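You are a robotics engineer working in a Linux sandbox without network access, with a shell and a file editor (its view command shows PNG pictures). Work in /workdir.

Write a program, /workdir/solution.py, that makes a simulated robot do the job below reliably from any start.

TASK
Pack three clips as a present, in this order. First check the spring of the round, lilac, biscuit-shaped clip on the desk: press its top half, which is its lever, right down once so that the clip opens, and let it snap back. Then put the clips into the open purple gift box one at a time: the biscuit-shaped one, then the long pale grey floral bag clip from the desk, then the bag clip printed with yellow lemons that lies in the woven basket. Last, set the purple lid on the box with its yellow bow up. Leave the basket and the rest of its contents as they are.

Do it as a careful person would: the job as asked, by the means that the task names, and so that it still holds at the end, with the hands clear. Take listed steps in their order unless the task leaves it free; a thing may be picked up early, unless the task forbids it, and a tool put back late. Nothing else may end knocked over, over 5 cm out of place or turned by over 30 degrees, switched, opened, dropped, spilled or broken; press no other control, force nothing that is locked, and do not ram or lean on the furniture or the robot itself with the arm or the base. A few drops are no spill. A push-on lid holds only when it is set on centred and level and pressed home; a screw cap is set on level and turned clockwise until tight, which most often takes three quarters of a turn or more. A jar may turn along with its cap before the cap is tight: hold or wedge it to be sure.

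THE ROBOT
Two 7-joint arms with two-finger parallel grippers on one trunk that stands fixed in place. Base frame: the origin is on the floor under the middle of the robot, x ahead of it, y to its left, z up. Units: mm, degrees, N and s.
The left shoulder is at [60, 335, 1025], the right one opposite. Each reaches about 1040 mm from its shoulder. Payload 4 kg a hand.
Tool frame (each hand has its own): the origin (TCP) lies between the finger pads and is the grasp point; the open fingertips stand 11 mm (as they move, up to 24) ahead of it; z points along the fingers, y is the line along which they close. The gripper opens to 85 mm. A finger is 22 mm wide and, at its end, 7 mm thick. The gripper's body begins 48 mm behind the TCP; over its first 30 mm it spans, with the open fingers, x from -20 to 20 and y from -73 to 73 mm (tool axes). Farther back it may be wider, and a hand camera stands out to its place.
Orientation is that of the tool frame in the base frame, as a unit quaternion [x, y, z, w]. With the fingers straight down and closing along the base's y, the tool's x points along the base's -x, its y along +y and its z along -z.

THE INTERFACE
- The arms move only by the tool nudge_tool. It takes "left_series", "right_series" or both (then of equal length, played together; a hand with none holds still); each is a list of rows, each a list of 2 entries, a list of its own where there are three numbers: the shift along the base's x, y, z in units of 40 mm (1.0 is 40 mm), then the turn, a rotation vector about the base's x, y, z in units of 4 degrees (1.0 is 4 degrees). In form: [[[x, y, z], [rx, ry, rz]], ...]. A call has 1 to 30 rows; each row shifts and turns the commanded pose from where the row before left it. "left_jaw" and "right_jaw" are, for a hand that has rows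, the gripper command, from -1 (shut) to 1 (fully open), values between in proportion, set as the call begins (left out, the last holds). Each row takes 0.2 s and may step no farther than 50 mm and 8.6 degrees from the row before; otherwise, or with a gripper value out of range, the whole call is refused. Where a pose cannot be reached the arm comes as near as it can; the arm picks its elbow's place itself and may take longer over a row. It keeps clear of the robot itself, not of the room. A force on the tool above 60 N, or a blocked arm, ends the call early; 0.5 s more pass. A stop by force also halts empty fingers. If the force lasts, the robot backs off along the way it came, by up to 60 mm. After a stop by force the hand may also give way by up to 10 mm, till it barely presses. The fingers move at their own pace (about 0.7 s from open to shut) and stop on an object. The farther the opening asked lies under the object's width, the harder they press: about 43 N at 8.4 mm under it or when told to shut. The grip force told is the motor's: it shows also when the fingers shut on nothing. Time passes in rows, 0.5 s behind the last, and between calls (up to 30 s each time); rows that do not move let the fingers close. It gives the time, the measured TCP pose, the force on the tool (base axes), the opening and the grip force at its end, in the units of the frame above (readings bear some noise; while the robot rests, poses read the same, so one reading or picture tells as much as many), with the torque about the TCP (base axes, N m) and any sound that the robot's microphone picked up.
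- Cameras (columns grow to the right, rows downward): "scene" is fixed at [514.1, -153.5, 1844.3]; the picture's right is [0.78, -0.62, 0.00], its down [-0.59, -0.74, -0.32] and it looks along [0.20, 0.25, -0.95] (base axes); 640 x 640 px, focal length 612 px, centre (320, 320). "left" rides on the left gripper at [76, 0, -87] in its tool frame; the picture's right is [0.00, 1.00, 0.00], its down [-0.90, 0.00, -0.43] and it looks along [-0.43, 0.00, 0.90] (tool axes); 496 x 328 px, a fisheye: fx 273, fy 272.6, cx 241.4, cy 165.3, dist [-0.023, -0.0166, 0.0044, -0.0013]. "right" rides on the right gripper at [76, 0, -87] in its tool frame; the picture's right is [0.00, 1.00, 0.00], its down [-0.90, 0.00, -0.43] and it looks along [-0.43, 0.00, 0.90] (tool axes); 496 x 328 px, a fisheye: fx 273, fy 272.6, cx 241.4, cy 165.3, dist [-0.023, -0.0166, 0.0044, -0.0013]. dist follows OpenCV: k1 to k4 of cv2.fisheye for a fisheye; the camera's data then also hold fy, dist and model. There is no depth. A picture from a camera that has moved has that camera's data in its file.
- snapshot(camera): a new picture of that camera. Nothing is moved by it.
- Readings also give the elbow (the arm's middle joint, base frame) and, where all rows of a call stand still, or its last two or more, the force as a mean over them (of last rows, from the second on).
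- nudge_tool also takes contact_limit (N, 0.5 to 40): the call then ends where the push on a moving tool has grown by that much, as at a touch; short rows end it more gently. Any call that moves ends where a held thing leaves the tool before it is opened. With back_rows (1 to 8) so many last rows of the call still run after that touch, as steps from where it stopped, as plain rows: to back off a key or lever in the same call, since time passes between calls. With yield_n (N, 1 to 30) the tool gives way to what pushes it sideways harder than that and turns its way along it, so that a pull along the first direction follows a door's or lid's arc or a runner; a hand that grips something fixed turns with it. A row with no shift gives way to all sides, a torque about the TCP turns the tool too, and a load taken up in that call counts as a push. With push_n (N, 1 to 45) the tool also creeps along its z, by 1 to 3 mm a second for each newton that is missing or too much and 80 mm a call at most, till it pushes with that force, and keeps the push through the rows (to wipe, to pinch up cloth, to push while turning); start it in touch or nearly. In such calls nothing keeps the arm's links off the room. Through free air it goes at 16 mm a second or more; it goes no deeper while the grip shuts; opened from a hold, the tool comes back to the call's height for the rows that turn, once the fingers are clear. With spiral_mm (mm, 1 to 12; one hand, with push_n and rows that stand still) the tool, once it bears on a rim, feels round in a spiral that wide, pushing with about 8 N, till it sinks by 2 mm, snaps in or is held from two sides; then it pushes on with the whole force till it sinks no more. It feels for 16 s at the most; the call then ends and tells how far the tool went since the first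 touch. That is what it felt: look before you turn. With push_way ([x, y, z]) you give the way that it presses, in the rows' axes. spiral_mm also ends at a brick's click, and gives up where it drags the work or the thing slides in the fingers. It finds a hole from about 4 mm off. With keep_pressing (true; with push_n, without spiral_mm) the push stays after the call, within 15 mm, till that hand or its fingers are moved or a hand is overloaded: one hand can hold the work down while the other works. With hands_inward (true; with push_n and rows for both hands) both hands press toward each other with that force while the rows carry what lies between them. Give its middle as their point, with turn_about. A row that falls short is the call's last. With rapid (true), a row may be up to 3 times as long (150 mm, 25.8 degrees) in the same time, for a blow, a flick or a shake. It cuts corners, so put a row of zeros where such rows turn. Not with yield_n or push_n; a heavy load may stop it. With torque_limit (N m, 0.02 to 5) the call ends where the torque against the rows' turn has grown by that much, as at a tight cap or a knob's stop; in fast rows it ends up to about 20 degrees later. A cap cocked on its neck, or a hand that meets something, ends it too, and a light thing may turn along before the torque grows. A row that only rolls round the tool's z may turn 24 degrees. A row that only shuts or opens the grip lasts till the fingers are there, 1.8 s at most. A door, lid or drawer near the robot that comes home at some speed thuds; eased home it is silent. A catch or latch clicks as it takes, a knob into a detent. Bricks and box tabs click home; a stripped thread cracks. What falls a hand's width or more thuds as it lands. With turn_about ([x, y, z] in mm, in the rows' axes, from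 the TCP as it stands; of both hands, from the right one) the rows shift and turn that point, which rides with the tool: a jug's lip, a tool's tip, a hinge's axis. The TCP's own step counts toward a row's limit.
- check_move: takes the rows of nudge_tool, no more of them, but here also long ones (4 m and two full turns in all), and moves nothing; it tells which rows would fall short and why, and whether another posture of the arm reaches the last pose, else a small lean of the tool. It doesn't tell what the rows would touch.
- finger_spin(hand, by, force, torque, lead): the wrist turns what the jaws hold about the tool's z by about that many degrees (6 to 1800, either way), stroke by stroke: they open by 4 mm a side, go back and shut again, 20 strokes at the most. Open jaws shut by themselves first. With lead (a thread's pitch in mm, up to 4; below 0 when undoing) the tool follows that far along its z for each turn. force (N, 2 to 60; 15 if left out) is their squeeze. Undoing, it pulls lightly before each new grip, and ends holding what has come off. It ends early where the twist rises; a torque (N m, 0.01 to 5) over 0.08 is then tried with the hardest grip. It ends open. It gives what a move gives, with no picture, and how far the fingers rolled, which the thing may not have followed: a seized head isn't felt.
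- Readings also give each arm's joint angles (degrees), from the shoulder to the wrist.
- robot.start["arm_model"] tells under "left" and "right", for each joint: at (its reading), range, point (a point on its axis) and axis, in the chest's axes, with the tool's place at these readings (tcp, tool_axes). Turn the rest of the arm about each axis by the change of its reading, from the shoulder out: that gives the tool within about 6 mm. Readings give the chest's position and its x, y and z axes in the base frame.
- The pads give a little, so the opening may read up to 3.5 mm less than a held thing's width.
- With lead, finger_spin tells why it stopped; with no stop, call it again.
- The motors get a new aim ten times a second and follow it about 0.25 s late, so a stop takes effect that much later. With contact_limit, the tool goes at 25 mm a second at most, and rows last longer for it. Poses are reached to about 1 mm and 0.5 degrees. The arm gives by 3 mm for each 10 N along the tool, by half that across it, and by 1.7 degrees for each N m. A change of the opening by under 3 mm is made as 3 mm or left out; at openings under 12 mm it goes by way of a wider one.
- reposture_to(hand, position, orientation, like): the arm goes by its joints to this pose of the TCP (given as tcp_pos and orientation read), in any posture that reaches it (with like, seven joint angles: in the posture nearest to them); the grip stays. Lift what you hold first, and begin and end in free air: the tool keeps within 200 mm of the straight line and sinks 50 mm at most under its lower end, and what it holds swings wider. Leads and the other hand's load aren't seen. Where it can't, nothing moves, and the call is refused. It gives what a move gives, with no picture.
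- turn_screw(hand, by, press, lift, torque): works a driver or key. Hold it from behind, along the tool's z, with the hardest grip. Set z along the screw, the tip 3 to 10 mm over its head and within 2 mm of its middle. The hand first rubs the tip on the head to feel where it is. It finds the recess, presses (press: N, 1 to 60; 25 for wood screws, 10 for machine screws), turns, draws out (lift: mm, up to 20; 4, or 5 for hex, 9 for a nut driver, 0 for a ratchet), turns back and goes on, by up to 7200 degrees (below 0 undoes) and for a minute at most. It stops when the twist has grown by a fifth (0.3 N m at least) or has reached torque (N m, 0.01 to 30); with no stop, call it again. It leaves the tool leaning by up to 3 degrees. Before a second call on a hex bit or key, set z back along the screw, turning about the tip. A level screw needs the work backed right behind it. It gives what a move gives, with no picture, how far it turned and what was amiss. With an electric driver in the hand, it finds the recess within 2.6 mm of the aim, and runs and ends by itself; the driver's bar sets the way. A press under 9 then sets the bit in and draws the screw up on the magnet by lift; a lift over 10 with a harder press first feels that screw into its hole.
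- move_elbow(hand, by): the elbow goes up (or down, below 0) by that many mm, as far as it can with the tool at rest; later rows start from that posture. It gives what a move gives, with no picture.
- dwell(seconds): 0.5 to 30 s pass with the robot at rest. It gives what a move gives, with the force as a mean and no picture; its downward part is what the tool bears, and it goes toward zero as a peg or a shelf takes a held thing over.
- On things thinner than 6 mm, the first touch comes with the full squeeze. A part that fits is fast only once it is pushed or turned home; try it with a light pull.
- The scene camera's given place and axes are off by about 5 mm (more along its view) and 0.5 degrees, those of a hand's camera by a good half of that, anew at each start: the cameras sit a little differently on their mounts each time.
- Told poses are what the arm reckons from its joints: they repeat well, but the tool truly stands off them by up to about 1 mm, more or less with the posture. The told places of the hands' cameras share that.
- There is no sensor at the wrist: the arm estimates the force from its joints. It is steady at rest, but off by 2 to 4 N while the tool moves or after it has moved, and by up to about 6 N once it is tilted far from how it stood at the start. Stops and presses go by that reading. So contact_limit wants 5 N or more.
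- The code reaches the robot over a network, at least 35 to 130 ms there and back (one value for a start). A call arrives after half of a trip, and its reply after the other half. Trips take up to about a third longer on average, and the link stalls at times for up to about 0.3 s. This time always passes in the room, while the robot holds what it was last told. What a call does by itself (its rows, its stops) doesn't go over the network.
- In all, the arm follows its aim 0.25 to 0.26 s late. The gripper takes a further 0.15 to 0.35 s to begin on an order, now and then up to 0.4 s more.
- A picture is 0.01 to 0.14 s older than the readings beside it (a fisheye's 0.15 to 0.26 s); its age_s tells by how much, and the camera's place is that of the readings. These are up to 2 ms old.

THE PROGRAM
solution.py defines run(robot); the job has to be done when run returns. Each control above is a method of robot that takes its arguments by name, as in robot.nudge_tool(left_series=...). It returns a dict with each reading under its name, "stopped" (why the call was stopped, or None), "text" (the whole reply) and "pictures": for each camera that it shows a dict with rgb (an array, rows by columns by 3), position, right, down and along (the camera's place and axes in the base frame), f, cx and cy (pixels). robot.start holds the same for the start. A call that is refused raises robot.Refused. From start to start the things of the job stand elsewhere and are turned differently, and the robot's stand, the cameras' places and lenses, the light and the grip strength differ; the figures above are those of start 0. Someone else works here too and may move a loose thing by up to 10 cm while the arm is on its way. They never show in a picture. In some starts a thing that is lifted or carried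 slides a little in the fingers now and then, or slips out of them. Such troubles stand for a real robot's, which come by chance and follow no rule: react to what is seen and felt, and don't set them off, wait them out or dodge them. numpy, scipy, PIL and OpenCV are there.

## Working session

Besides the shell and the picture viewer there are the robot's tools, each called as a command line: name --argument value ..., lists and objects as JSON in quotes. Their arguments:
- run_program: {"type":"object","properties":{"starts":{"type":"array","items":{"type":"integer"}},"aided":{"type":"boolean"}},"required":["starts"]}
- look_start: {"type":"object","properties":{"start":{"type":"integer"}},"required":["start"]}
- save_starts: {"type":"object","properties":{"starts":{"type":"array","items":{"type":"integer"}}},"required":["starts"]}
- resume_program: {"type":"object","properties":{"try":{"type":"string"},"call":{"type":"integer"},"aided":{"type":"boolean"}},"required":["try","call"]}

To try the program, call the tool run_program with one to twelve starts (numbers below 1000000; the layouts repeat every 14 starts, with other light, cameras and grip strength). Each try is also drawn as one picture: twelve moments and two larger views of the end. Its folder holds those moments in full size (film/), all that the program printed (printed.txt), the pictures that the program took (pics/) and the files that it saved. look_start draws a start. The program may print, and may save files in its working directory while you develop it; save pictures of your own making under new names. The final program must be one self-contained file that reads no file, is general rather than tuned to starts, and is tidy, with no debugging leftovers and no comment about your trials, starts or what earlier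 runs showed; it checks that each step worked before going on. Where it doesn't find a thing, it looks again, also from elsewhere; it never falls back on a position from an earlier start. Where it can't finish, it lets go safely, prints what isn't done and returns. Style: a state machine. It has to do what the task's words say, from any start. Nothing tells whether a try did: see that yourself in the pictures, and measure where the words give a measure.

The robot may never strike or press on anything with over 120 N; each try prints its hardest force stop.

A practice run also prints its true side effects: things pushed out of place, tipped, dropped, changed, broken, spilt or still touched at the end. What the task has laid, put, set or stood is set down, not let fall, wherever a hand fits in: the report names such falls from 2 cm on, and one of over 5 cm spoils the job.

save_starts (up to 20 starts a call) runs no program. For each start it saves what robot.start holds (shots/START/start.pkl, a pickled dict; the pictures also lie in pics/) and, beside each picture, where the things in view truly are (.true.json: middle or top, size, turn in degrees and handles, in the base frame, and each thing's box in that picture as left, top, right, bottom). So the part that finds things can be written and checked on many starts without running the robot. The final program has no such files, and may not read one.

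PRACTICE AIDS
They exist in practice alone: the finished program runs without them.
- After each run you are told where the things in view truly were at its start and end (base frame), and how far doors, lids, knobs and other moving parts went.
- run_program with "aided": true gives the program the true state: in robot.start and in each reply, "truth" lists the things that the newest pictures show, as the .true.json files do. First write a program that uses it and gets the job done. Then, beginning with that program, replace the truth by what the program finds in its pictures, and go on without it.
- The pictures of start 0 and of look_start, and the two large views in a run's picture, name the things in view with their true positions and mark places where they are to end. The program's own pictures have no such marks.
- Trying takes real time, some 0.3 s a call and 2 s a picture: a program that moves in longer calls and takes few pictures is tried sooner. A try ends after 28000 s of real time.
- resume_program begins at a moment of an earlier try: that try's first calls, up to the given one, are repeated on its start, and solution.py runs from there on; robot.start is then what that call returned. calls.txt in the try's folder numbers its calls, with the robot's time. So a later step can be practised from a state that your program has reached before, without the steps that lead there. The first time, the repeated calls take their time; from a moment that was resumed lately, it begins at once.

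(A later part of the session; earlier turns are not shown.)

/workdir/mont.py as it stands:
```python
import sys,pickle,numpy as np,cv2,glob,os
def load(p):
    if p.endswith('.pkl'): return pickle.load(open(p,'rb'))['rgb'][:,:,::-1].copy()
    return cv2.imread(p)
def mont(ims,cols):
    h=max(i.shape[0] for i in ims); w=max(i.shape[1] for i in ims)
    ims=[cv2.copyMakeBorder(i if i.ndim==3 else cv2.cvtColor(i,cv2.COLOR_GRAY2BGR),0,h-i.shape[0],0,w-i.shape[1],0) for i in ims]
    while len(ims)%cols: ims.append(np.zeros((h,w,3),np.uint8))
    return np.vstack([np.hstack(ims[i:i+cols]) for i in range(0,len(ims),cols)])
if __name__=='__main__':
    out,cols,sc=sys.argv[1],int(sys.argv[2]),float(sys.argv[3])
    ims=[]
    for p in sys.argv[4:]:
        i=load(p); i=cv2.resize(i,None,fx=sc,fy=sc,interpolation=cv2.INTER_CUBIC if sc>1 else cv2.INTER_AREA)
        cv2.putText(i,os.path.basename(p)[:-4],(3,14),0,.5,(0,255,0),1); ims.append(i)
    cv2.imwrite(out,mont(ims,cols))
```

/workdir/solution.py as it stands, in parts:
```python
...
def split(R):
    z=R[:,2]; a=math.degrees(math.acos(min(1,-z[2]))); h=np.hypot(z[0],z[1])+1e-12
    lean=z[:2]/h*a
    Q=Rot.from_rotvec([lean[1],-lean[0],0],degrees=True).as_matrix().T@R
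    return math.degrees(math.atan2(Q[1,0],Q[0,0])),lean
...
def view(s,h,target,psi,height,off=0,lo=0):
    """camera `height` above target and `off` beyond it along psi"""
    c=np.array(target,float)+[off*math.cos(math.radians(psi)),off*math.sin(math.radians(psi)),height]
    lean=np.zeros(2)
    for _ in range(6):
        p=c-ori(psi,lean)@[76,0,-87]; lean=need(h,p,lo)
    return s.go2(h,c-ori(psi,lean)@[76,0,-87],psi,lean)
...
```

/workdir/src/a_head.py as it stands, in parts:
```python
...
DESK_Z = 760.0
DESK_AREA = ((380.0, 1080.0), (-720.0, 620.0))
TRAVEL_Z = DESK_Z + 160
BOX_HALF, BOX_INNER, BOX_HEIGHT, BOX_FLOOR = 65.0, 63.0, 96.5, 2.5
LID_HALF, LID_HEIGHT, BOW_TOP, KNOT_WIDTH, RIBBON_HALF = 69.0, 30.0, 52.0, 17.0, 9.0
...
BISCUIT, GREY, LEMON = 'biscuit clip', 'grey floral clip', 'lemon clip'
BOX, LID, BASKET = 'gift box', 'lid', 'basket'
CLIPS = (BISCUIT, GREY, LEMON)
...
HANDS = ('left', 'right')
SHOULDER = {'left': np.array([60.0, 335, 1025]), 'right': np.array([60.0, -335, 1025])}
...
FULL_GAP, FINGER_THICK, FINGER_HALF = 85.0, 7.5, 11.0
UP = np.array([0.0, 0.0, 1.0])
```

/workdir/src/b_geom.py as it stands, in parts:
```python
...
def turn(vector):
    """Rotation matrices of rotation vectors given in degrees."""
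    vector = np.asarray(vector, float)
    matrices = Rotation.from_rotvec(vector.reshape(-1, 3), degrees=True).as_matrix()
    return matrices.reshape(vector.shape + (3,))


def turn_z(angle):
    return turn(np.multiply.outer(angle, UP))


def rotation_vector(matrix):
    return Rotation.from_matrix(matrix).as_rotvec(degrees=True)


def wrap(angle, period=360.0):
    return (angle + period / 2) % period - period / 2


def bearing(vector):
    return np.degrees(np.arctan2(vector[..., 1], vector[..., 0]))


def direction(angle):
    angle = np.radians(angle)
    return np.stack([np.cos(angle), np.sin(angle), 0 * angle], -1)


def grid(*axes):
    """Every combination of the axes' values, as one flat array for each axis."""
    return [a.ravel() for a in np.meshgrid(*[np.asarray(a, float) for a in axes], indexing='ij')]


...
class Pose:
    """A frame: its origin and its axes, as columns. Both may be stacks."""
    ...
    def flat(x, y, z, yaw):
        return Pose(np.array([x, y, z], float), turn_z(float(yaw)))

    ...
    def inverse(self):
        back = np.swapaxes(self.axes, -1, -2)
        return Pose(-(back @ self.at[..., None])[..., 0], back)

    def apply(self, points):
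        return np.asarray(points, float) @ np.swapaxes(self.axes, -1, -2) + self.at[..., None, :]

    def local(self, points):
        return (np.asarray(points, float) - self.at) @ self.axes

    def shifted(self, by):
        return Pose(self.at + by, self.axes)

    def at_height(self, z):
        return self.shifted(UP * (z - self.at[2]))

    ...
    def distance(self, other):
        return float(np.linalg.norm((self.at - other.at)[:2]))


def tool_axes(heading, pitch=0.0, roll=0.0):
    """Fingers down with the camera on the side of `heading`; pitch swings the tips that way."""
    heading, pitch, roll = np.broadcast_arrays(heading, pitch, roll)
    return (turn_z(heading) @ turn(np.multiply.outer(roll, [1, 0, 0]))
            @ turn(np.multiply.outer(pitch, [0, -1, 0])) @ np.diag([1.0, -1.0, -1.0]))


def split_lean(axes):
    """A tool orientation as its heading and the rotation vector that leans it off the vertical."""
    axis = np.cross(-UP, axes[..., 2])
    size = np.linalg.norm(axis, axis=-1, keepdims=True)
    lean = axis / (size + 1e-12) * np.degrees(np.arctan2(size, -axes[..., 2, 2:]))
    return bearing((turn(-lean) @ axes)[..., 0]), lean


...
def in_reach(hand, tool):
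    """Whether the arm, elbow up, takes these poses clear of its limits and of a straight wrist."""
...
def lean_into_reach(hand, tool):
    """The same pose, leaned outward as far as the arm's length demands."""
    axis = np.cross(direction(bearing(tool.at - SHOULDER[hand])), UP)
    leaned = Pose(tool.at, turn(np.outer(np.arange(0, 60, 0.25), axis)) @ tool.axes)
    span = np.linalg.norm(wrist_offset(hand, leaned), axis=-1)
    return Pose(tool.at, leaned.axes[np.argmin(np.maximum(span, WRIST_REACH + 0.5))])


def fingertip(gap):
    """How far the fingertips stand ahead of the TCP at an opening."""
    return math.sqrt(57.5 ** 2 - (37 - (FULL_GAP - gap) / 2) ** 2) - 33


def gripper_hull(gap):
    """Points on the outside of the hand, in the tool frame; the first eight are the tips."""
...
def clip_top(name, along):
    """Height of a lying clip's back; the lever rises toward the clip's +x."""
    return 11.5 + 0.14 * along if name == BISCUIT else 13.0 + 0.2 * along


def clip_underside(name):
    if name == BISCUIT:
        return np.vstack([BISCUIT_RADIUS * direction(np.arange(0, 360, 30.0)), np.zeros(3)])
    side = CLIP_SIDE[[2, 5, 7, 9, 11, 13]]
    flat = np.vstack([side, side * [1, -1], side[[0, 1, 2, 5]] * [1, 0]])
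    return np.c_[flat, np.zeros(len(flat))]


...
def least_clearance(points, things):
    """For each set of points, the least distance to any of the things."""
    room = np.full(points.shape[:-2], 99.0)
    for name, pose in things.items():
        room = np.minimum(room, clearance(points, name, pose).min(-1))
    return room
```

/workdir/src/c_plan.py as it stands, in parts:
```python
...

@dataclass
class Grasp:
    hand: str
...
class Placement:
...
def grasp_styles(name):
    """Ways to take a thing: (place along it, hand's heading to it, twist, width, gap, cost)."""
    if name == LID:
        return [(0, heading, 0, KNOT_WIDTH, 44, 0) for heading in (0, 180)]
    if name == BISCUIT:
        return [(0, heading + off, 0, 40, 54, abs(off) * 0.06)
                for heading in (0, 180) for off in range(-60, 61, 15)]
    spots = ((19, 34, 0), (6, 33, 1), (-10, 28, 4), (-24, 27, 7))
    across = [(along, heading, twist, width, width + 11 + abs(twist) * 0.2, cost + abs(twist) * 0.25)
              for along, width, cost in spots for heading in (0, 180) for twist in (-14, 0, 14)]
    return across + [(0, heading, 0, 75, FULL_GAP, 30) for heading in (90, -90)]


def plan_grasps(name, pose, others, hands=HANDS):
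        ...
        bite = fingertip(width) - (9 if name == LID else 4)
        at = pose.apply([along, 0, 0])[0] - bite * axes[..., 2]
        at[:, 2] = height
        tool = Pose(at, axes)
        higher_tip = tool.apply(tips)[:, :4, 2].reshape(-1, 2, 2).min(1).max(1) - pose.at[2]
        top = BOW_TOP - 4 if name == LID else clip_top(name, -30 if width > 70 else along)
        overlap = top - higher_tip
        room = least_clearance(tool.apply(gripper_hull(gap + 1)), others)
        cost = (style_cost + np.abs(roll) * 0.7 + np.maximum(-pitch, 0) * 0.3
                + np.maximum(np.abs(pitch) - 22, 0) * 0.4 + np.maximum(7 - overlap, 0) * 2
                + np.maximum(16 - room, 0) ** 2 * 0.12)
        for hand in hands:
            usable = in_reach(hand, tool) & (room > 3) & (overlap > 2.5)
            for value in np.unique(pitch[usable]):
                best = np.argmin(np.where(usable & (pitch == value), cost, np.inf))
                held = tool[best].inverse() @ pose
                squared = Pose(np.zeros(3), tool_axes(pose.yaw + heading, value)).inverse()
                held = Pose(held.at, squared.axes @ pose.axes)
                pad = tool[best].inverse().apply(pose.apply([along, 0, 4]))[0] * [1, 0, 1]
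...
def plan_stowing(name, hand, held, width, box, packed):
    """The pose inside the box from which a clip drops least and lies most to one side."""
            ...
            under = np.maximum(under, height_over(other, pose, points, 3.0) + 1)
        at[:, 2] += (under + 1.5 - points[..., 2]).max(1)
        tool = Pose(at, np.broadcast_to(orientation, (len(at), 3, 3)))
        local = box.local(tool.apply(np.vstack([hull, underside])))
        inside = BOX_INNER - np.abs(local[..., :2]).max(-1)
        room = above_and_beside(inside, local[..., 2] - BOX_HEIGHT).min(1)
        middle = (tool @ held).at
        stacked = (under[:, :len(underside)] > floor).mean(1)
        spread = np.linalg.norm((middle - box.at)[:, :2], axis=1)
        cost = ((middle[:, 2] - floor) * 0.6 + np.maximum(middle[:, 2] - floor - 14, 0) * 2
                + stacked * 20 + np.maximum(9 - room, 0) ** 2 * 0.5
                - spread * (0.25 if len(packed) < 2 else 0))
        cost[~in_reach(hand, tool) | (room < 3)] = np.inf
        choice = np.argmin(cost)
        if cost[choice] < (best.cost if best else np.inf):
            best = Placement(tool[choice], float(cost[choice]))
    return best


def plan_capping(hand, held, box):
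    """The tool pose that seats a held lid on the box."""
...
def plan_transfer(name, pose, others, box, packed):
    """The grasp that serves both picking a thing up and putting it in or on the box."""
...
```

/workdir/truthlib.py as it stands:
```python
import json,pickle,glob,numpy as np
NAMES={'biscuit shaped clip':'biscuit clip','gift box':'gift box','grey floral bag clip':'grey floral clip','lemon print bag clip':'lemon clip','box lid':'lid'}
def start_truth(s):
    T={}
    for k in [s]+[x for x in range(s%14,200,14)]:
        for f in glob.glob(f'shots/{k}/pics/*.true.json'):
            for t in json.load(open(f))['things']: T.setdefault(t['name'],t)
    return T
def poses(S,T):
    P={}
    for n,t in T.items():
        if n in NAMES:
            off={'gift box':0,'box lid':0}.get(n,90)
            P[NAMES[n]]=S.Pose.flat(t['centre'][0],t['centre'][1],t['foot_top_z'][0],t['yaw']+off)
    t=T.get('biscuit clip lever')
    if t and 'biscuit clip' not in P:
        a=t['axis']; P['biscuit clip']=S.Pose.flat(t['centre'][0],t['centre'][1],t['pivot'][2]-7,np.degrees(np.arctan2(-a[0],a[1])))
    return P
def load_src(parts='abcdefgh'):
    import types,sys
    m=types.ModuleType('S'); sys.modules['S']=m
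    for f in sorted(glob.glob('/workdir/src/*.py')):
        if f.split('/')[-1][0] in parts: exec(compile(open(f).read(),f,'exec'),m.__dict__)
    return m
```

View /workdir/tmp/m.png

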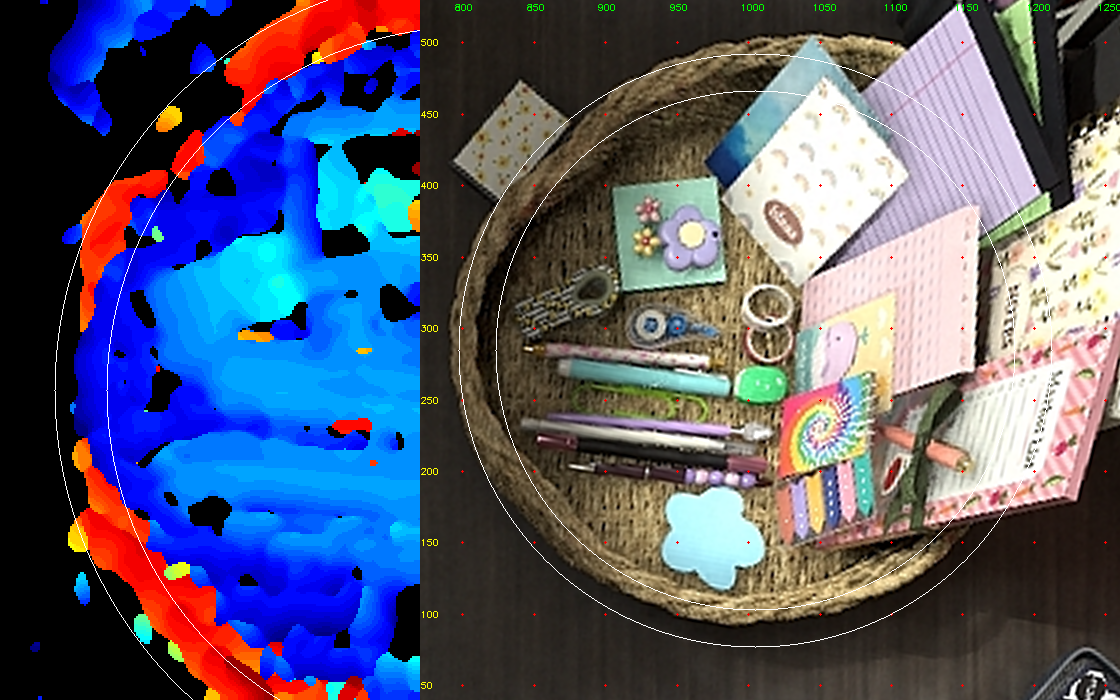

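```bash
cd /workdir/src; python3 - <<'E'
s=open('a_head.py').read()
s=s.replace("UP = np.array([0.0, 0.0, 1.0])\n","""CAMERA_AT = np.array([76.0, 0.0, -87.0])
CAMERA_AXES = np.array([[0, -0.9026, -0.4305], [1, 0, 0], [0, -0.4305, 0.9026]])
ROW_MM, ROW_DEGREES, ROWS_PER_CALL, TOUCH = 45.0, 8.0, 30, 8.0
UP = np.array([0.0, 0.0, 1.0])
""").replace("TRAVEL_Z = DESK_Z + 160\n","TRAVEL_Z, CLEAR_Z = DESK_Z + 155, DESK_Z + 115\n")
open('a_head.py','w').write(s)
s=open('c_plan.py').read()
s=s.replace("""    spots = ((19, 34, 0), (6, 33, 1), (-10, 28, 4), (-24, 27, 7))
    across = [(along, heading, twist, width, width + 11 + abs(twist) * 0.2, cost + abs(twist) * 0.25)
              for along, width, cost in spots for heading in (0, 180) for twist in (-14, 0, 14)]
""","""    spots = [(19, twist, 34, 0) for twist in (-22, -11, 0, 11, 22)]
    spots += [(along, twist, width, cost) for twist in (-11, 0, 11)
              for along, width, cost in ((6, 33, 1), (-10, 28, 3), (-24, 27, 7))]
    across = [(along, heading, twist, width, width + 10 + abs(twist) * 0.15, cost + abs(twist) * 0.2)
              for along, twist, width, cost in spots for heading in (0, 180)]
""")
s=s.replace("""        cost = (style_cost + np.abs(roll) * 0.7 + np.maximum(-pitch, 0) * 0.3
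                + np.maximum(np.abs(pitch) - 22, 0) * 0.4 + np.maximum(7 - overlap, 0) * 2
                + np.maximum(16 - room, 0) ** 2 * 0.12)""","""        cost = (style_cost + np.abs(roll) * 0.8 + np.abs(pitch - BEST_PITCH[name]) * 0.1
                + np.maximum(7 - overlap, 0) * 2 + np.maximum(14 - room, 0) ** 2 * 0.15)""")
s=s.replace("""@dataclass
class Grasp:""","""# A pitched hand reaches toward the box's corners, which leaves room for the next clip.
BEST_PITCH = {BISCUIT: 30, GREY: 22, LEMON: 15, LID: 0}


@dataclass
class Grasp:""")
s=s.replace("""        spread = np.linalg.norm((middle - box.at)[:, :2], axis=1)
""","""        central = np.maximum(1 - np.linalg.norm(local[:, len(hull):, :2], axis=-1) / 60, 0)
        in_the_way = central @ clip_top(name, clip_underside(name)[:, 0]) / len(underside)
""").replace("""                - spread * (0.25 if len(packed) < 2 else 0))""","""                + in_the_way * (2.5 if len(packed) < 2 else 0))""")
s+='''
def plan_press(pose, others):
    """Hand and tool pose at which shut fingertips lie on the biscuit's lever when it is down."""
    heading, off, pitch, roll = grid([90, -90, 0, 180], [-20, 0, 20], np.arange(-20, 21, 4),
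                                     np.arange(-20, 21, 4))
    axes = tool_axes(pose.yaw + heading + off, pitch, roll)
    tips = gripper_hull(0)[:8]
    reach_in = np.abs((tips - fingertip(0) * UP) @ np.swapaxes(axes, 1, 2) @ pose.axes[:, 0]).max(1)
    at = pose.at + np.outer(10.5 + reach_in, pose.axes[:, 0]) - fingertip(0) * axes[..., 2]
    at[:, 2] = pose.at[2] + 9.5 + fingertip(0) * -axes[:, 2, 2]
    tool = Pose(at, axes)
    room = least_clearance(tool.apply(gripper_hull(0)), others)
    outward_lean = np.degrees(axes[..., 2] @ pose.axes[:, 0])
    cost = (np.hypot(pitch, roll) * 0.5 + np.maximum(outward_lean, 0) * 0.3 + np.abs(off) * 0.1
            + (heading % 180 == 0) * 3 + np.maximum(16 - room, 0) ** 2 * 0.15)
    costs = np.array([np.where(in_reach(hand, tool) & (room > 3), cost, np.inf) for hand in HANDS])
    hand, best = np.unravel_index(np.argmin(costs), costs.shape)
    return (HANDS[hand], tool[best]) if np.isfinite(costs.min()) else None


def plan_view(hand, now, eye, target, gap=FULL_GAP):
    """A tool pose, clear above all things, that puts the camera near `eye` facing `target`."""
    heading, pitch, roll, rise = grid(np.arange(0, 360, 15), np.arange(-30, 46, 7.5),
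                                      np.arange(-30, 31, 10), [0, 25, 50])
    axes = tool_axes(heading, pitch, roll)
    eyes = eye + np.outer(rise, UP)
    tool = Pose(eyes - axes @ CAMERA_AT, axes)
    sight = ((target - eyes)[:, None] @ axes @ CAMERA_AXES)[:, 0]
    across = np.degrees(np.arctan2(sight[:, 0], sight[:, 2]))
    down = np.degrees(np.arctan2(sight[:, 1], sight[:, 2]))
    lowest = tool.at[:, 2] + (axes[:, 2] @ gripper_hull(gap).T).min(1)
    radial = bearing(tool.at - SHOULDER[hand])
    swing = wrap(heading - radial) - wrap(split_lean(now.axes)[0] - radial)
    cost = np.abs(across) * 0.6 + np.abs(down + 8) + rise * 0.4 + np.abs(swing) * 0.06
    usable = (in_reach(hand, tool) & (lowest > CLEAR_Z) & (np.abs(across) < 30)
              & (down > -24) & (down < 12))
    best = np.argmin(np.where(usable, cost, np.inf))
    return Placement(tool[best], float(cost[best])) if usable[best] else None

'''
open('c_plan.py','w').write(s)
E
cat > d_arms.py <<'E'

# ---------------------------------------------------------------- motion

class Setback(Exception):
    """A step did not go as planned, and may be tried again."""


class Arms:
    """Moves the two hands along paths that stay in reach, and keeps their latest readings."""

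    def __init__(self, robot):
        self.robot = robot
        self.reading = robot.start

    def pose(self, hand):
        axes = Rotation.from_quat(self.reading[hand + '_orientation']).as_matrix()
        return Pose(np.array(self.reading[hand + '_tcp_pos'], float), axes)

    def gap(self, hand):
        return float(self.reading[hand + '_finger_gap'])

    def squeeze(self, hand):
        return float(self.reading[hand + '_grasp_force'])

    def upward_force(self, hand):
        return float(self.reading[hand + '_contact_force'][2])

    def path(self, hand, goals):
        """Poses a row apart through the goals; the wrist never turns through its limit."""
        start = self.pose(hand)
        joint = self.reading[hand + '_joint angles'][6] * (-1 if hand == 'left' else 1)

        def coordinates(pose, near):
            heading, lean = split_lean(pose.axes)
            radial = bearing(pose.at - SHOULDER[hand])
            return np.r_[pose.at, lean, radial + near + wrap(heading - radial - near)]

        poses, here = [start], coordinates(start, joint)
        for goal in goals:
            there = coordinates(goal, 0)
            count = math.ceil(max(np.linalg.norm((there - here)[:3]) / ROW_MM,
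                                  np.linalg.norm((there - here)[3:]) / ROW_DEGREES, 1))
            for point in np.linspace(here, there, count + 1)[1:]:
                axes = turn(point[3:6]) @ tool_axes(point[6])
                poses.append(lean_into_reach(hand, Pose(point[:3], axes)))
            here = there
        return poses

    @staticmethod
    def rows(poses):
        rows = []
        for before, after in zip(poses, poses[1:]):
            shift, swing = after.at - before.at, rotation_vector(after.axes @ before.axes.T)
            count = math.ceil(max(np.linalg.norm(shift) / 49, np.linalg.norm(swing) / 8.5, 1))
            rows += [[(shift / count / 40).tolist(), (swing / count / 4).tolist()]] * count
        return rows

    def send(self, series, gaps=None, rest=1, **options):
        """Plays rows for one or both hands; gives the reason if the robot ended them early."""
        still = [[0.0] * 3, [0.0] * 3]
        length = max(map(len, series.values())) + rest
        series = {hand: rows + [still] * (length - len(rows)) for hand, rows in series.items()}
        for hand, gap in (gaps or {}).items():
            options[hand + '_jaw'] = float(np.clip(2 * gap / FULL_GAP - 1, -1, 1))
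        for first in range(0, length, ROWS_PER_CALL):
            part = {hand + '_series': rows[first:first + ROWS_PER_CALL]
                    for hand, rows in series.items()}
            self.reading = self.robot.nudge_tool(**part, **options)
            if self.reading['stopped']:
                return str(self.reading['stopped'])
        return None

    def move(self, hand, *goals, gap=None):
        """Goes through free air."""
        poses = self.path(hand, goals)
        stop = self.send({hand: self.rows(poses)}, None if gap is None else {hand: gap})
        if stop:
            raise Setback(f'the {hand} hand was stopped: {stop}')
        if np.linalg.norm(self.pose(hand).at - poses[-1].at) > 3:
            self.send({hand: self.rows([self.pose(hand), poses[-1]])})
        if np.linalg.norm(self.pose(hand).at - poses[-1].at) > 8:
            raise Setback(f'the {hand} hand fell short')

    def waypoints(self, hand, goal, height):
        """Straight up, across above all things, and straight down to the goal."""
        start = self.pose(hand)
        points = [start.at_height(height)] if start.at[2] < height - 3 else []
        if goal.at[2] < height - 3:
            points.append(goal.at_height(height))
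        return points + [goal]

    def travel(self, hand, goal, gap=None, height=TRAVEL_Z):
        self.move(hand, *self.waypoints(hand, goal, height), gap=gap)

    def rise(self, hand, height=TRAVEL_Z):
        if self.pose(hand).at[2] < height - 3:
            self.move(hand, self.pose(hand).at_height(height))

    def feel_to(self, hand, goal, limit=TOUCH):
        """Goes slowly until the goal or a touch; gives the height that is left."""
        stop = self.send({hand: self.rows(self.path(hand, [goal]))}, contact_limit=limit)
        left = float(self.pose(hand).at[2] - goal.at[2])
        return left, stop

    def shift(self, hand, by, rest=1, **options):
        """Moves the aim by a vector, also while the hand bears on something."""
        start = self.pose(hand)
        return self.send({hand: self.rows([start, start.shifted(by)])}, rest=rest, **options)

    def settle(self, hand, goal, tolerance=0.8, tries=4):
        """Trims the pose in free air until it is read at the goal."""
        for _ in range(tries):
            now = self.pose(hand)
            off = np.linalg.norm(rotation_vector(goal.axes @ now.axes.T))
            if np.linalg.norm(now.at - goal.at) < tolerance and off < tolerance * 0.6:
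                return
            self.send({hand: self.rows([now, goal])})

    def set_gap(self, hand, gap):
        self.send({hand: []}, {hand: gap}, rest=6)

    def park(self, *hands):
        """Takes empty hands out of each other's way and out of the scene camera's view."""
        series = {}
        for hand in hands:
            place = Pose(SHOULDER[hand] * [0, 1.25, 0] + [400, 0, 1030], tool_axes(0.0))
            if np.linalg.norm(self.pose(hand).at - place.at) > 20:
                series[hand] = self.rows(self.path(hand, self.waypoints(hand, place, TRAVEL_Z)))
        if series and self.send(series):
            raise Setback('a hand was stopped on the way back')

E
cat > ../aid_job.py <<'E'

import pickle
NAMES={'biscuit shaped clip':BISCUIT,'gift box':BOX,'grey floral bag clip':GREY,'lemon print bag clip':LEMON,'box lid':LID}
class Spy:
    def __init__(s,robot):
        s.r=robot; s.start=robot.start; s.Refused=robot.Refused; s.T={}; s.n=0; s.last=robot.start; s.tag=''; s.note(robot.start)
    def note(s,rep):
        s.fresh=set()
        for t in rep.get('truth') or []: s.T[t['name']]=t; s.fresh.add(t['name'])
        return rep
    def nudge_tool(s,**kw):
        rep=s.note(s.r.nudge_tool(**kw)); s.last=rep
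        for h in HANDS:
            if h+'_series' in kw:
                extra=[x for x in rep['text'].split('\n') if not x.startswith(('left_','right_','chest','clock')) and 'joints allow' not in x]
                hd,l=split_lean(Rotation.from_quat(rep[h+'_orientation']).as_matrix())
                print(f"    {rep['clock']} {h[0]} n{len(kw[h+'_series'])} {rep[h+'_tcp_pos']} h{hd:.0f} l{np.linalg.norm(l):.0f} F{rep[h+'_contact_force']} g{rep[h+'_finger_gap']}/{rep[h+'_grasp_force']} q{np.round(rep[h+'_joint angles']).astype(int).tolist()[3:]}",'CL' if 'contact_limit' in kw else '',extra or '')
        return rep
    def snapshot(s,camera):
        rep=s.note(s.r.snapshot(camera=camera)); pic=dict(rep['pictures'][camera]); s.n+=1
        pic.update(truth=dict(s.T),fresh=set(s.fresh),camera=camera,tag=s.tag,read={k:v for k,v in s.last.items() if k not in('pictures','truth','text','arm_model')})
        pickle.dump(pic,open(f'p{s.n:02d}_{s.tag}.pkl','wb'))
        return rep
    def true(s,name):
        if name==BISCUIT:
            t=s.T['biscuit clip lever']; a=t['axis']
            return Pose.flat(t['pivot'][0],t['pivot'][1],t['pivot'][2]-7,np.degrees(np.arctan2(-a[0],a[1])))
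        t=s.T[[k for k,v in NAMES.items() if v==name][0]]
        return Pose.flat(t['centre'][0],t['centre'][1],t['foot_top_z'][0],t['yaw']+(0 if name in(BOX,LID) else 90))

def run(robot):
    np.set_printoptions(precision=1,suppress=True)
    R=Spy(robot); A=Arms(R)
    def shoot(cam,tag): R.tag=tag; R.snapshot(camera=cam)
    def other(h): return HANDS[h=='left']
    def look(h,target,height,tag,az=0,off=0):
        v=plan_view(h,A.pose(h),target+UP*height+off*direction(az),target)
        if not v: print('no view',tag); return False
        A.park(other(h)); A.travel(h,v.tool,gap=FULL_GAP); shoot(h,tag); return True
    def rel(h,n,tag):
        k=[k for k,v in NAMES.items() if v==n][0]; t=R.T[k]
        print('  in hand',tag,n,A.pose(h).local(t['centre']),'yaw',round(wrap(R.true(n).yaw-split_lean(A.pose(h).axes)[0]),1),'tilt',t['tilt'],'z',t['foot_top_z'],k in R.fresh)
    A.park(*HANDS); shoot('scene','scene')
    hb='left' if R.true(BISCUIT).at[1]>20 else 'right'
    box=R.true(BOX)
    for az in (90,-90): look('right',box.at+UP*BOX_HEIGHT,190,'box',az,25)
    b=R.true(BISCUIT)
    look(hb,b.at,250,'biscuit')
    b=R.true(BISCUIT); rad=bearing(b.at-SHOULDER[hb])
    for az in (-125,-45,45,125): look(hb,b.at+UP*10,175,'biscuitside',rad+az,140)
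    b=R.true(BISCUIT); things={BOX:R.true(BOX),LID:R.true(LID)}
    h,tool=plan_press(b,things); print('PRESS',h,tool.at,'tail',b.yaw)
    A.park(other(h)); A.travel(h,tool.at_height(TRAVEL_Z),gap=0); shoot(h,'presshover')
    A.feel_to(h,tool.shifted(UP*14)); A.settle(h,tool.shifted(UP*14)); shoot(h,'pressready')
    A.shift(h,-UP*16,rest=2); 
    for k in range(5):
        z=A.pose(h).at[2]; print('  z over end',round(z-tool.at[2],1),R.T['biscuit clip lever']['now'])
        A.shift(h,-UP*3,rest=2)
        if z-A.pose(h).at[2]<0.7: break
    shoot(h,'pressed'); print('  z over end',round(A.pose(h).at[2]-tool.at[2],1),R.T['biscuit clip lever']['now'])
    A.shift(h,UP*40); shoot(h,'released'); A.rise(h)
    packed={}
    for n in CLIPS+(LID,):
        hl={BISCUIT:h,GREY:'right',LEMON:'left',LID:'right'}[n]; tag=n.split()[0]
        for attempt in range(3):
            try:
                if n!=BISCUIT: A.park(other(hl))
                if n==LID:
                    for az in (90,-90): look(hl,R.true(BOX).at+UP*BOX_HEIGHT,190,'box',az,25)
                shoot('scene','scene')
                if n==LEMON:
                    look(hl,(R.true(n).at if 'lemon print bag clip' in R.T else np.array([830,283,769]))+[20,-35,0],300,'basket')
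                look(hl,R.true(n).at,240 if n!=LID else 270,tag)
                for again in range(2):
                    pose=R.true(n); box=R.true(BOX); things={BOX:box,LID:R.true(LID)}; things.pop(n,None)
                    if n==LEMON and pose.at[2]>765:
                        if attempt==0 and again==0: basket=Pose.flat(pose.at[0]+125,pose.at[1]-48,760,0)
                        things[BASKET]=basket
                    g=plan_transfer(n,pose,things,box,packed); h=g.hand
                    hd,l=split_lean(g.tool.axes); print('PICK',n,h,g.tool.at,'rel',round(wrap(hd-pose.yaw)),'lean',turn_z(-hd)@l,'gap',g.gap,'cost',round(g.cost,1))
                    A.park(other(h)); A.travel(h,g.tool.at_height(TRAVEL_Z),gap=g.gap); shoot(h,tag+'hover')
                    if R.true(n).distance(pose)<3: break
                left,stop=A.feel_to(h,g.tool.shifted(UP*30))
                if stop: raise Setback(stop)
                shoot(h,tag+'near'); A.settle(h,g.tool.shifted(UP*30))
                left,stop=A.feel_to(h,g.tool); print('  left',round(left,1))
                if left>4: raise Setback(stop)
                shoot(h,tag+'down')
                A.set_gap(h,g.width-8); rel(h,n,'shut')
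                if A.squeeze(h)<5: raise Setback('empty')
                A.move(h,g.tool.shifted(UP*25)); A.rise(h,TRAVEL_Z+(20 if n==LID else 0)); shoot(h,tag+'held'); rel(h,n,'lifted')
                k=[k for k,v in NAMES.items() if v==n][0]
                centre=np.array([0,0,{BISCUIT:4,LID:26}.get(n,5.5)])
                print('  planned',g.held.apply(centre)[0],'yaw',round(wrap((A.pose(h)@g.held).yaw-split_lean(A.pose(h).axes)[0]),1),'tilt',round((A.pose(h)@g.held).tilt,1))
                if n==LID:
                    box=R.true(BOX); p=plan_capping(h,g.held,box)
                    side=p.tool.axes[:,1]*np.sign(p.tool.axes[:,1]@(A.pose(h).at-box.at))
                    A.travel(h,p.tool.shifted(side*150).at_height(TRAVEL_Z+50),height=TRAVEL_Z+30); shoot(h,'boxside'); rel(h,n,'side')
                    t=R.T[k]; cur=A.pose(h); ax=(cur@g.held).axes; ax=turn_z(wrap(t['yaw']-bearing(ax[:,0])))@ax
                    held=cur.inverse()@Pose(np.array(t['centre'])-ax@centre,ax)
                    p=plan_capping(h,held,R.true(BOX))
                    A.move(h,p.tool.at_height(TRAVEL_Z+50)); A.move(h,p.tool.shifted(UP*36)); A.settle(h,p.tool.shifted(UP*36),0.5); shoot(h,'lidover'); rel(h,n,'over')
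                    print('  lid',R.T[k]['centre'],R.T[k]['yaw'],'box',R.T['gift box']['centre'],R.T['gift box']['yaw'])
                    left,stop=A.feel_to(h,p.tool.shifted(-UP*6),10); print('  left',round(left-6,1)); shoot(h,'lidon'); rel(h,n,'on')
                    A.set_gap(h,40); A.shift(h,UP*45); look(h,R.true(LID).at+UP*30,200,'capped')
                    break
                box=R.true(BOX); p=plan_stowing(n,h,g.held,g.width,box,packed)
                A.travel(h,p.tool.at_height(TRAVEL_Z+10)); shoot(h,tag+'overbox'); rel(h,n,'overbox')
                if R.true(BOX).distance(box)>3:
                    box=R.true(BOX); p=plan_stowing(n,h,g.held,g.width,box,packed); A.travel(h,p.tool.at_height(TRAVEL_Z+10)); shoot(h,tag+'overbox')
                c=p.tool@g.held; print('STOW',p.tool.at,'clip',c.at,round(c.yaw),'tilt',round(c.tilt),'cost',round(p.cost,1))
                left,stop=A.feel_to(h,p.tool); print('  left',round(left,1)); shoot(h,tag+'inbox'); rel(h,n,'inbox')
                A.set_gap(h,min(85,A.gap(h)+9)); rel(h,n,'let go')
                A.move(h,A.pose(h).shifted(UP*25)); A.rise(h)
                look(h,R.true(BOX).at+UP*50,230,tag+'packed'); packed[n]=R.true(n); print('  packed',packed[n].at,packed[n].yaw,R.T[k]['tilt'],'box',R.true(BOX).at)
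                break
            except Setback as e:
                print('SETBACK',e); shoot(h,'setback'); A.set_gap(h,min(85,A.gap(h)+9)); A.rise(h); A.park(*HANDS)
    A.park(*HANDS); shoot('scene','end')
E
cd ..; cat src/[abcd]_*.py aid_job.py > solution.py; python3 t_plan.py | grep -v biscuit | cut -c1-130 | awk 'NR<=14'
```

```text
0 grey fl right rel -180 pitch 20 roll 0 along 19 room 30 cost 0 t 1.1 | drop 12 tilt 16 cost 26
0 lemon c left rel -25 pitch 25 roll 12 along 18 room 10 cost 19 t 0.8 | drop 15 tilt 11 cost 18
1 grey fl left rel 0 pitch 30 roll -0 along 5 room 95 cost 2 t 2.4 | drop 11 tilt 7 cost 24
1 lemon c left rel -22 pitch 5 roll -0 along 19 room 14 cost 5 t 1.4 | drop 15 tilt 0 cost 18
2 grey fl right rel 170 pitch 20 roll -8 along 19 room 25 cost 9 t 1.9 | drop 12 tilt 16 cost 25
2 lemon c left rel -23 pitch 20 roll 6 along 19 room 7 cost 17 t 0.8 | drop 18 tilt 8 cost 27
3 grey fl right rel -180 pitch 5 roll -0 along 6 room 36 cost 3 t 2.4 | drop 13 tilt 16 cost 23
3 lemon c left rel -22 pitch 5 roll -0 along 19 room 14 cost 5 t 1.1 | drop 14 tilt 11 cost 18
4 grey fl right rel -180 pitch 5 roll -0 along 19 room 15 cost 2 t 2.4 | drop 14 tilt 16 cost 26
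4 lemon c left rel -12 pitch 15 roll 10 along 19 room 13 cost 10 t 1.0 | drop 19 tilt 8 cost 28
5 grey fl right rel 0 pitch -0 roll 0 along -10 room 18 cost 5 t 2.3 | drop 13 tilt 8 cost 21
5 lemon c left rel -12 pitch 15 roll 10 along 19 room 13 cost 10 t 1.0 | drop 14 tilt 8 cost 17
6 grey fl right rel -13 pitch 30 roll 8 along 5 room 5 cost 21 t 0.9 | drop 10 tilt 7 cost 20
6 lemon c left rel -25 pitch 25 roll 12 along 18 room 10 cost 19 t 0.7 | drop 14 tilt 0 cost 20
```

run_program --starts '[0]' --aided true

```text
start 0: the program ran to its end; ended at 203 s after 135 calls; force stops 0; side effects: none; picture: runs/006_start0/film.png
truly, at the start (base frame, mm): biscuit clip lever middle [608.0, 132.0, 770.0], turned to -0.0 degrees (shut 0.0, open 16.0); biscuit shaped clip middle [609.0, 132.0, 764.0], turned 114.0 degrees; gift box middle [681.0, -85.0, 808.0], turned 3.0 degrees; grey floral bag clip middle [889.0, -149.0, 765.0], turned 103.0 degrees; lemon print bag clip middle [880.0, 333.0, 775.0], turned -69.0 degrees; box lid middle [667.0, -306.0, 786.0], turned -77.0 degrees
truly, at the end (base frame, mm): biscuit clip lever middle [701.0, -101.0, 774.0], turned to -0.0 degrees (shut 0.0, open 16.0); gift box middle [681.0, -85.0, 808.0], turned 3.0 degrees; box lid middle [681.0, -85.0, 857.0], turned 2.0 degrees
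truly, parts that move: biscuit clip lever turns from 0 (shut) to 16 (open) degrees: -0 at the start, -0 to 16 on the way, -0 at the end; grey floral bag clip lever turns from 0 (shut) to 20 (open) degrees: -0 at the start, -0 to -0 on the way, -0 at the end; label maker power key slides from 0 (shut) to 2 (open) mm: -0 at the start, -0 to -0 on the way, -0 at the end; label maker print key slides from 0 (shut) to 2 (open) mm: -0 at the start, -0 to -0 on the way, -0 at the end; lemon print bag clip lever turns from 0 (shut) to 20 (open) degrees: -0 at the start, -0 to -0 on the way, -0 at the end; correction tape supply reel turns from 0 (shut) to 360 (open) degrees: -0 at the start, -0 to -0 on the way, 0 at the end; label maker space key slides from 0 (shut) to 2 (open) mm: -0 at the start, -0 to -0 on the way, -0 at the end; label maker delete key slides from 0 (shut) to 2 (open) mm: -0 at the start, -0 to -0 on the way, -0 at the end
.4] h-16 l18 F[0.5, -0.1, -0.3] g84.7/0.0 q[77, 16, 50, -51]  
    170.4 r n6 [617.8, -293.7, 926.9] h-15 l15 F[-0.3, 1.5, 1.5] g84.7/0.1 q[90, 18, 47, -35]  
PICK lid right [ 667.  -306.   816.9] rel 0 lean [0. 0. 0.] gap 44 cost 0.0
    172.9 r n9 [667.2, -304.5, 914.4] h-77 l0 F[-2.4, 0.8, 0.4] g44.5/0.0 q[60, 0, 73, -80]  
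    176.4 r n3 [665.7, -306.3, 846.7] h-77 l0 F[0.0, 1.2, 1.5] g44.5/0.1 q[66, 1, 64, -80] CL 
    177.5 r n2 [667.5, -306.0, 847.0] h-77 l0 F[-0.9, 0.5, 0.7] g44.5/0.1 q[65, 2, 65, -80]  
    179.5 r n2 [666.8, -305.5, 817.4] h-77 l0 F[1.4, 0.8, -0.8] g44.8/0.1 q[66, 1, 61, -80] CL 
  left 0.5
    182.0 r n6 [666.7, -305.6, 817.8] h-77 l0 F[1.6, 0.5, 0.2] g18.1/32.1 q[66, 1, 62, -80]  
  in hand shut lid [ 0.6 -0.4 30.8] yaw -4.3 tilt 1 z [760.0, 813.0] True
    182.9 r n2 [667.7, -306.9, 841.1] h-77 l0 F[-0.6, 0.8, -1.6] g18.1/31.3 q[66, 1, 63, -80]  
    184.3 r n4 [667.7, -306.2, 935.7] h-77 l0 F[0.6, 0.1, 0.0] g18.1/32.0 q[58, 0, 76, -79]  
  in hand lifted lid [-0.  -0.2 30.7] yaw -4.9 tilt 2 z [877.0, 933.0] True
  planned [ 0.   0.  30.9] yaw 0.0 tilt 0.3
    187.6 r n13 [688.7, -235.1, 964.1] h3 l0 F[-1.1, -0.1, 0.7] g18.1/31.6 q[44, 13, 86, -12]  
  in hand side lid [ 0.1  0.9 31.1] yaw -4.7 tilt 1 z [905.0, 961.0] True
    189.3 r n5 [680.2, -83.6, 965.2] h8 l0 F[-0.8, -0.2, -0.9] g18.1/31.9 q[29, 14, 94, -18]  
    190.5 r n2 [681.3, -84.5, 921.1] h8 l0 F[-0.7, 0.0, 0.3] g18.1/31.9 q[36, 14, 87, -18]  
    191.4 r n2 [680.3, -84.1, 921.7] h7 l0 F[-0.4, -0.2, 0.0] g18.1/31.3 q[36, 14, 87, -19]  
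    192.4 r n2 [680.7, -84.4, 921.5] h8 l0 F[-0.4, -0.1, 0.0] g18.1/32.1 q[36, 14, 87, -19]  
  in hand over lid [ 0.3  0.6 31.5] yaw -4.9 tilt 1 z [863.0, 918.0] True
  lid [681.0, -85.0, 890.0] 3.0 box [681.0, -85.0, 808.0] 3.0
    195.0 r n2 [681.1, -83.9, 887.2] h8 l0 F[0.4, -0.8, 1.4] g18.1/31.7 q[41, 16, 81, -20] CL ["stopped in row 2 (right hand): the force on the tool changed by as much as was asked; the commanded pose now lies on the row's line, as far along as the tool got"]
  left 1.6
  in hand on lid [-0.4  0.9 30.2] yaw -5.9 tilt 0 z [831.0, 883.0] True
    197.2 r n6 [680.9, -84.1, 886.4] h8 l0 F[0.6, 0.1, 0.8] g39.5/0.0 q[41, 16, 81, -20]  
    198.3 r n2 [680.8, -84.1, 932.9] h8 l1 F[0.0, -0.4, 0.1] g39.5/0.0 q[35, 15, 88, -19]  
    199.8 r n4 [632.2, -98.6, 956.5] h15 l15 F[0.4, 0.0, 0.4] g85.1/0.1 q[74, 18, 56, -20]  
    202.5 r n10 [400.0, -418.3, 1029.8] h-0 l0 F[-1.1, 0.2, -0.8] g85.1/0.1 q[101, 2, 71, 12]
```

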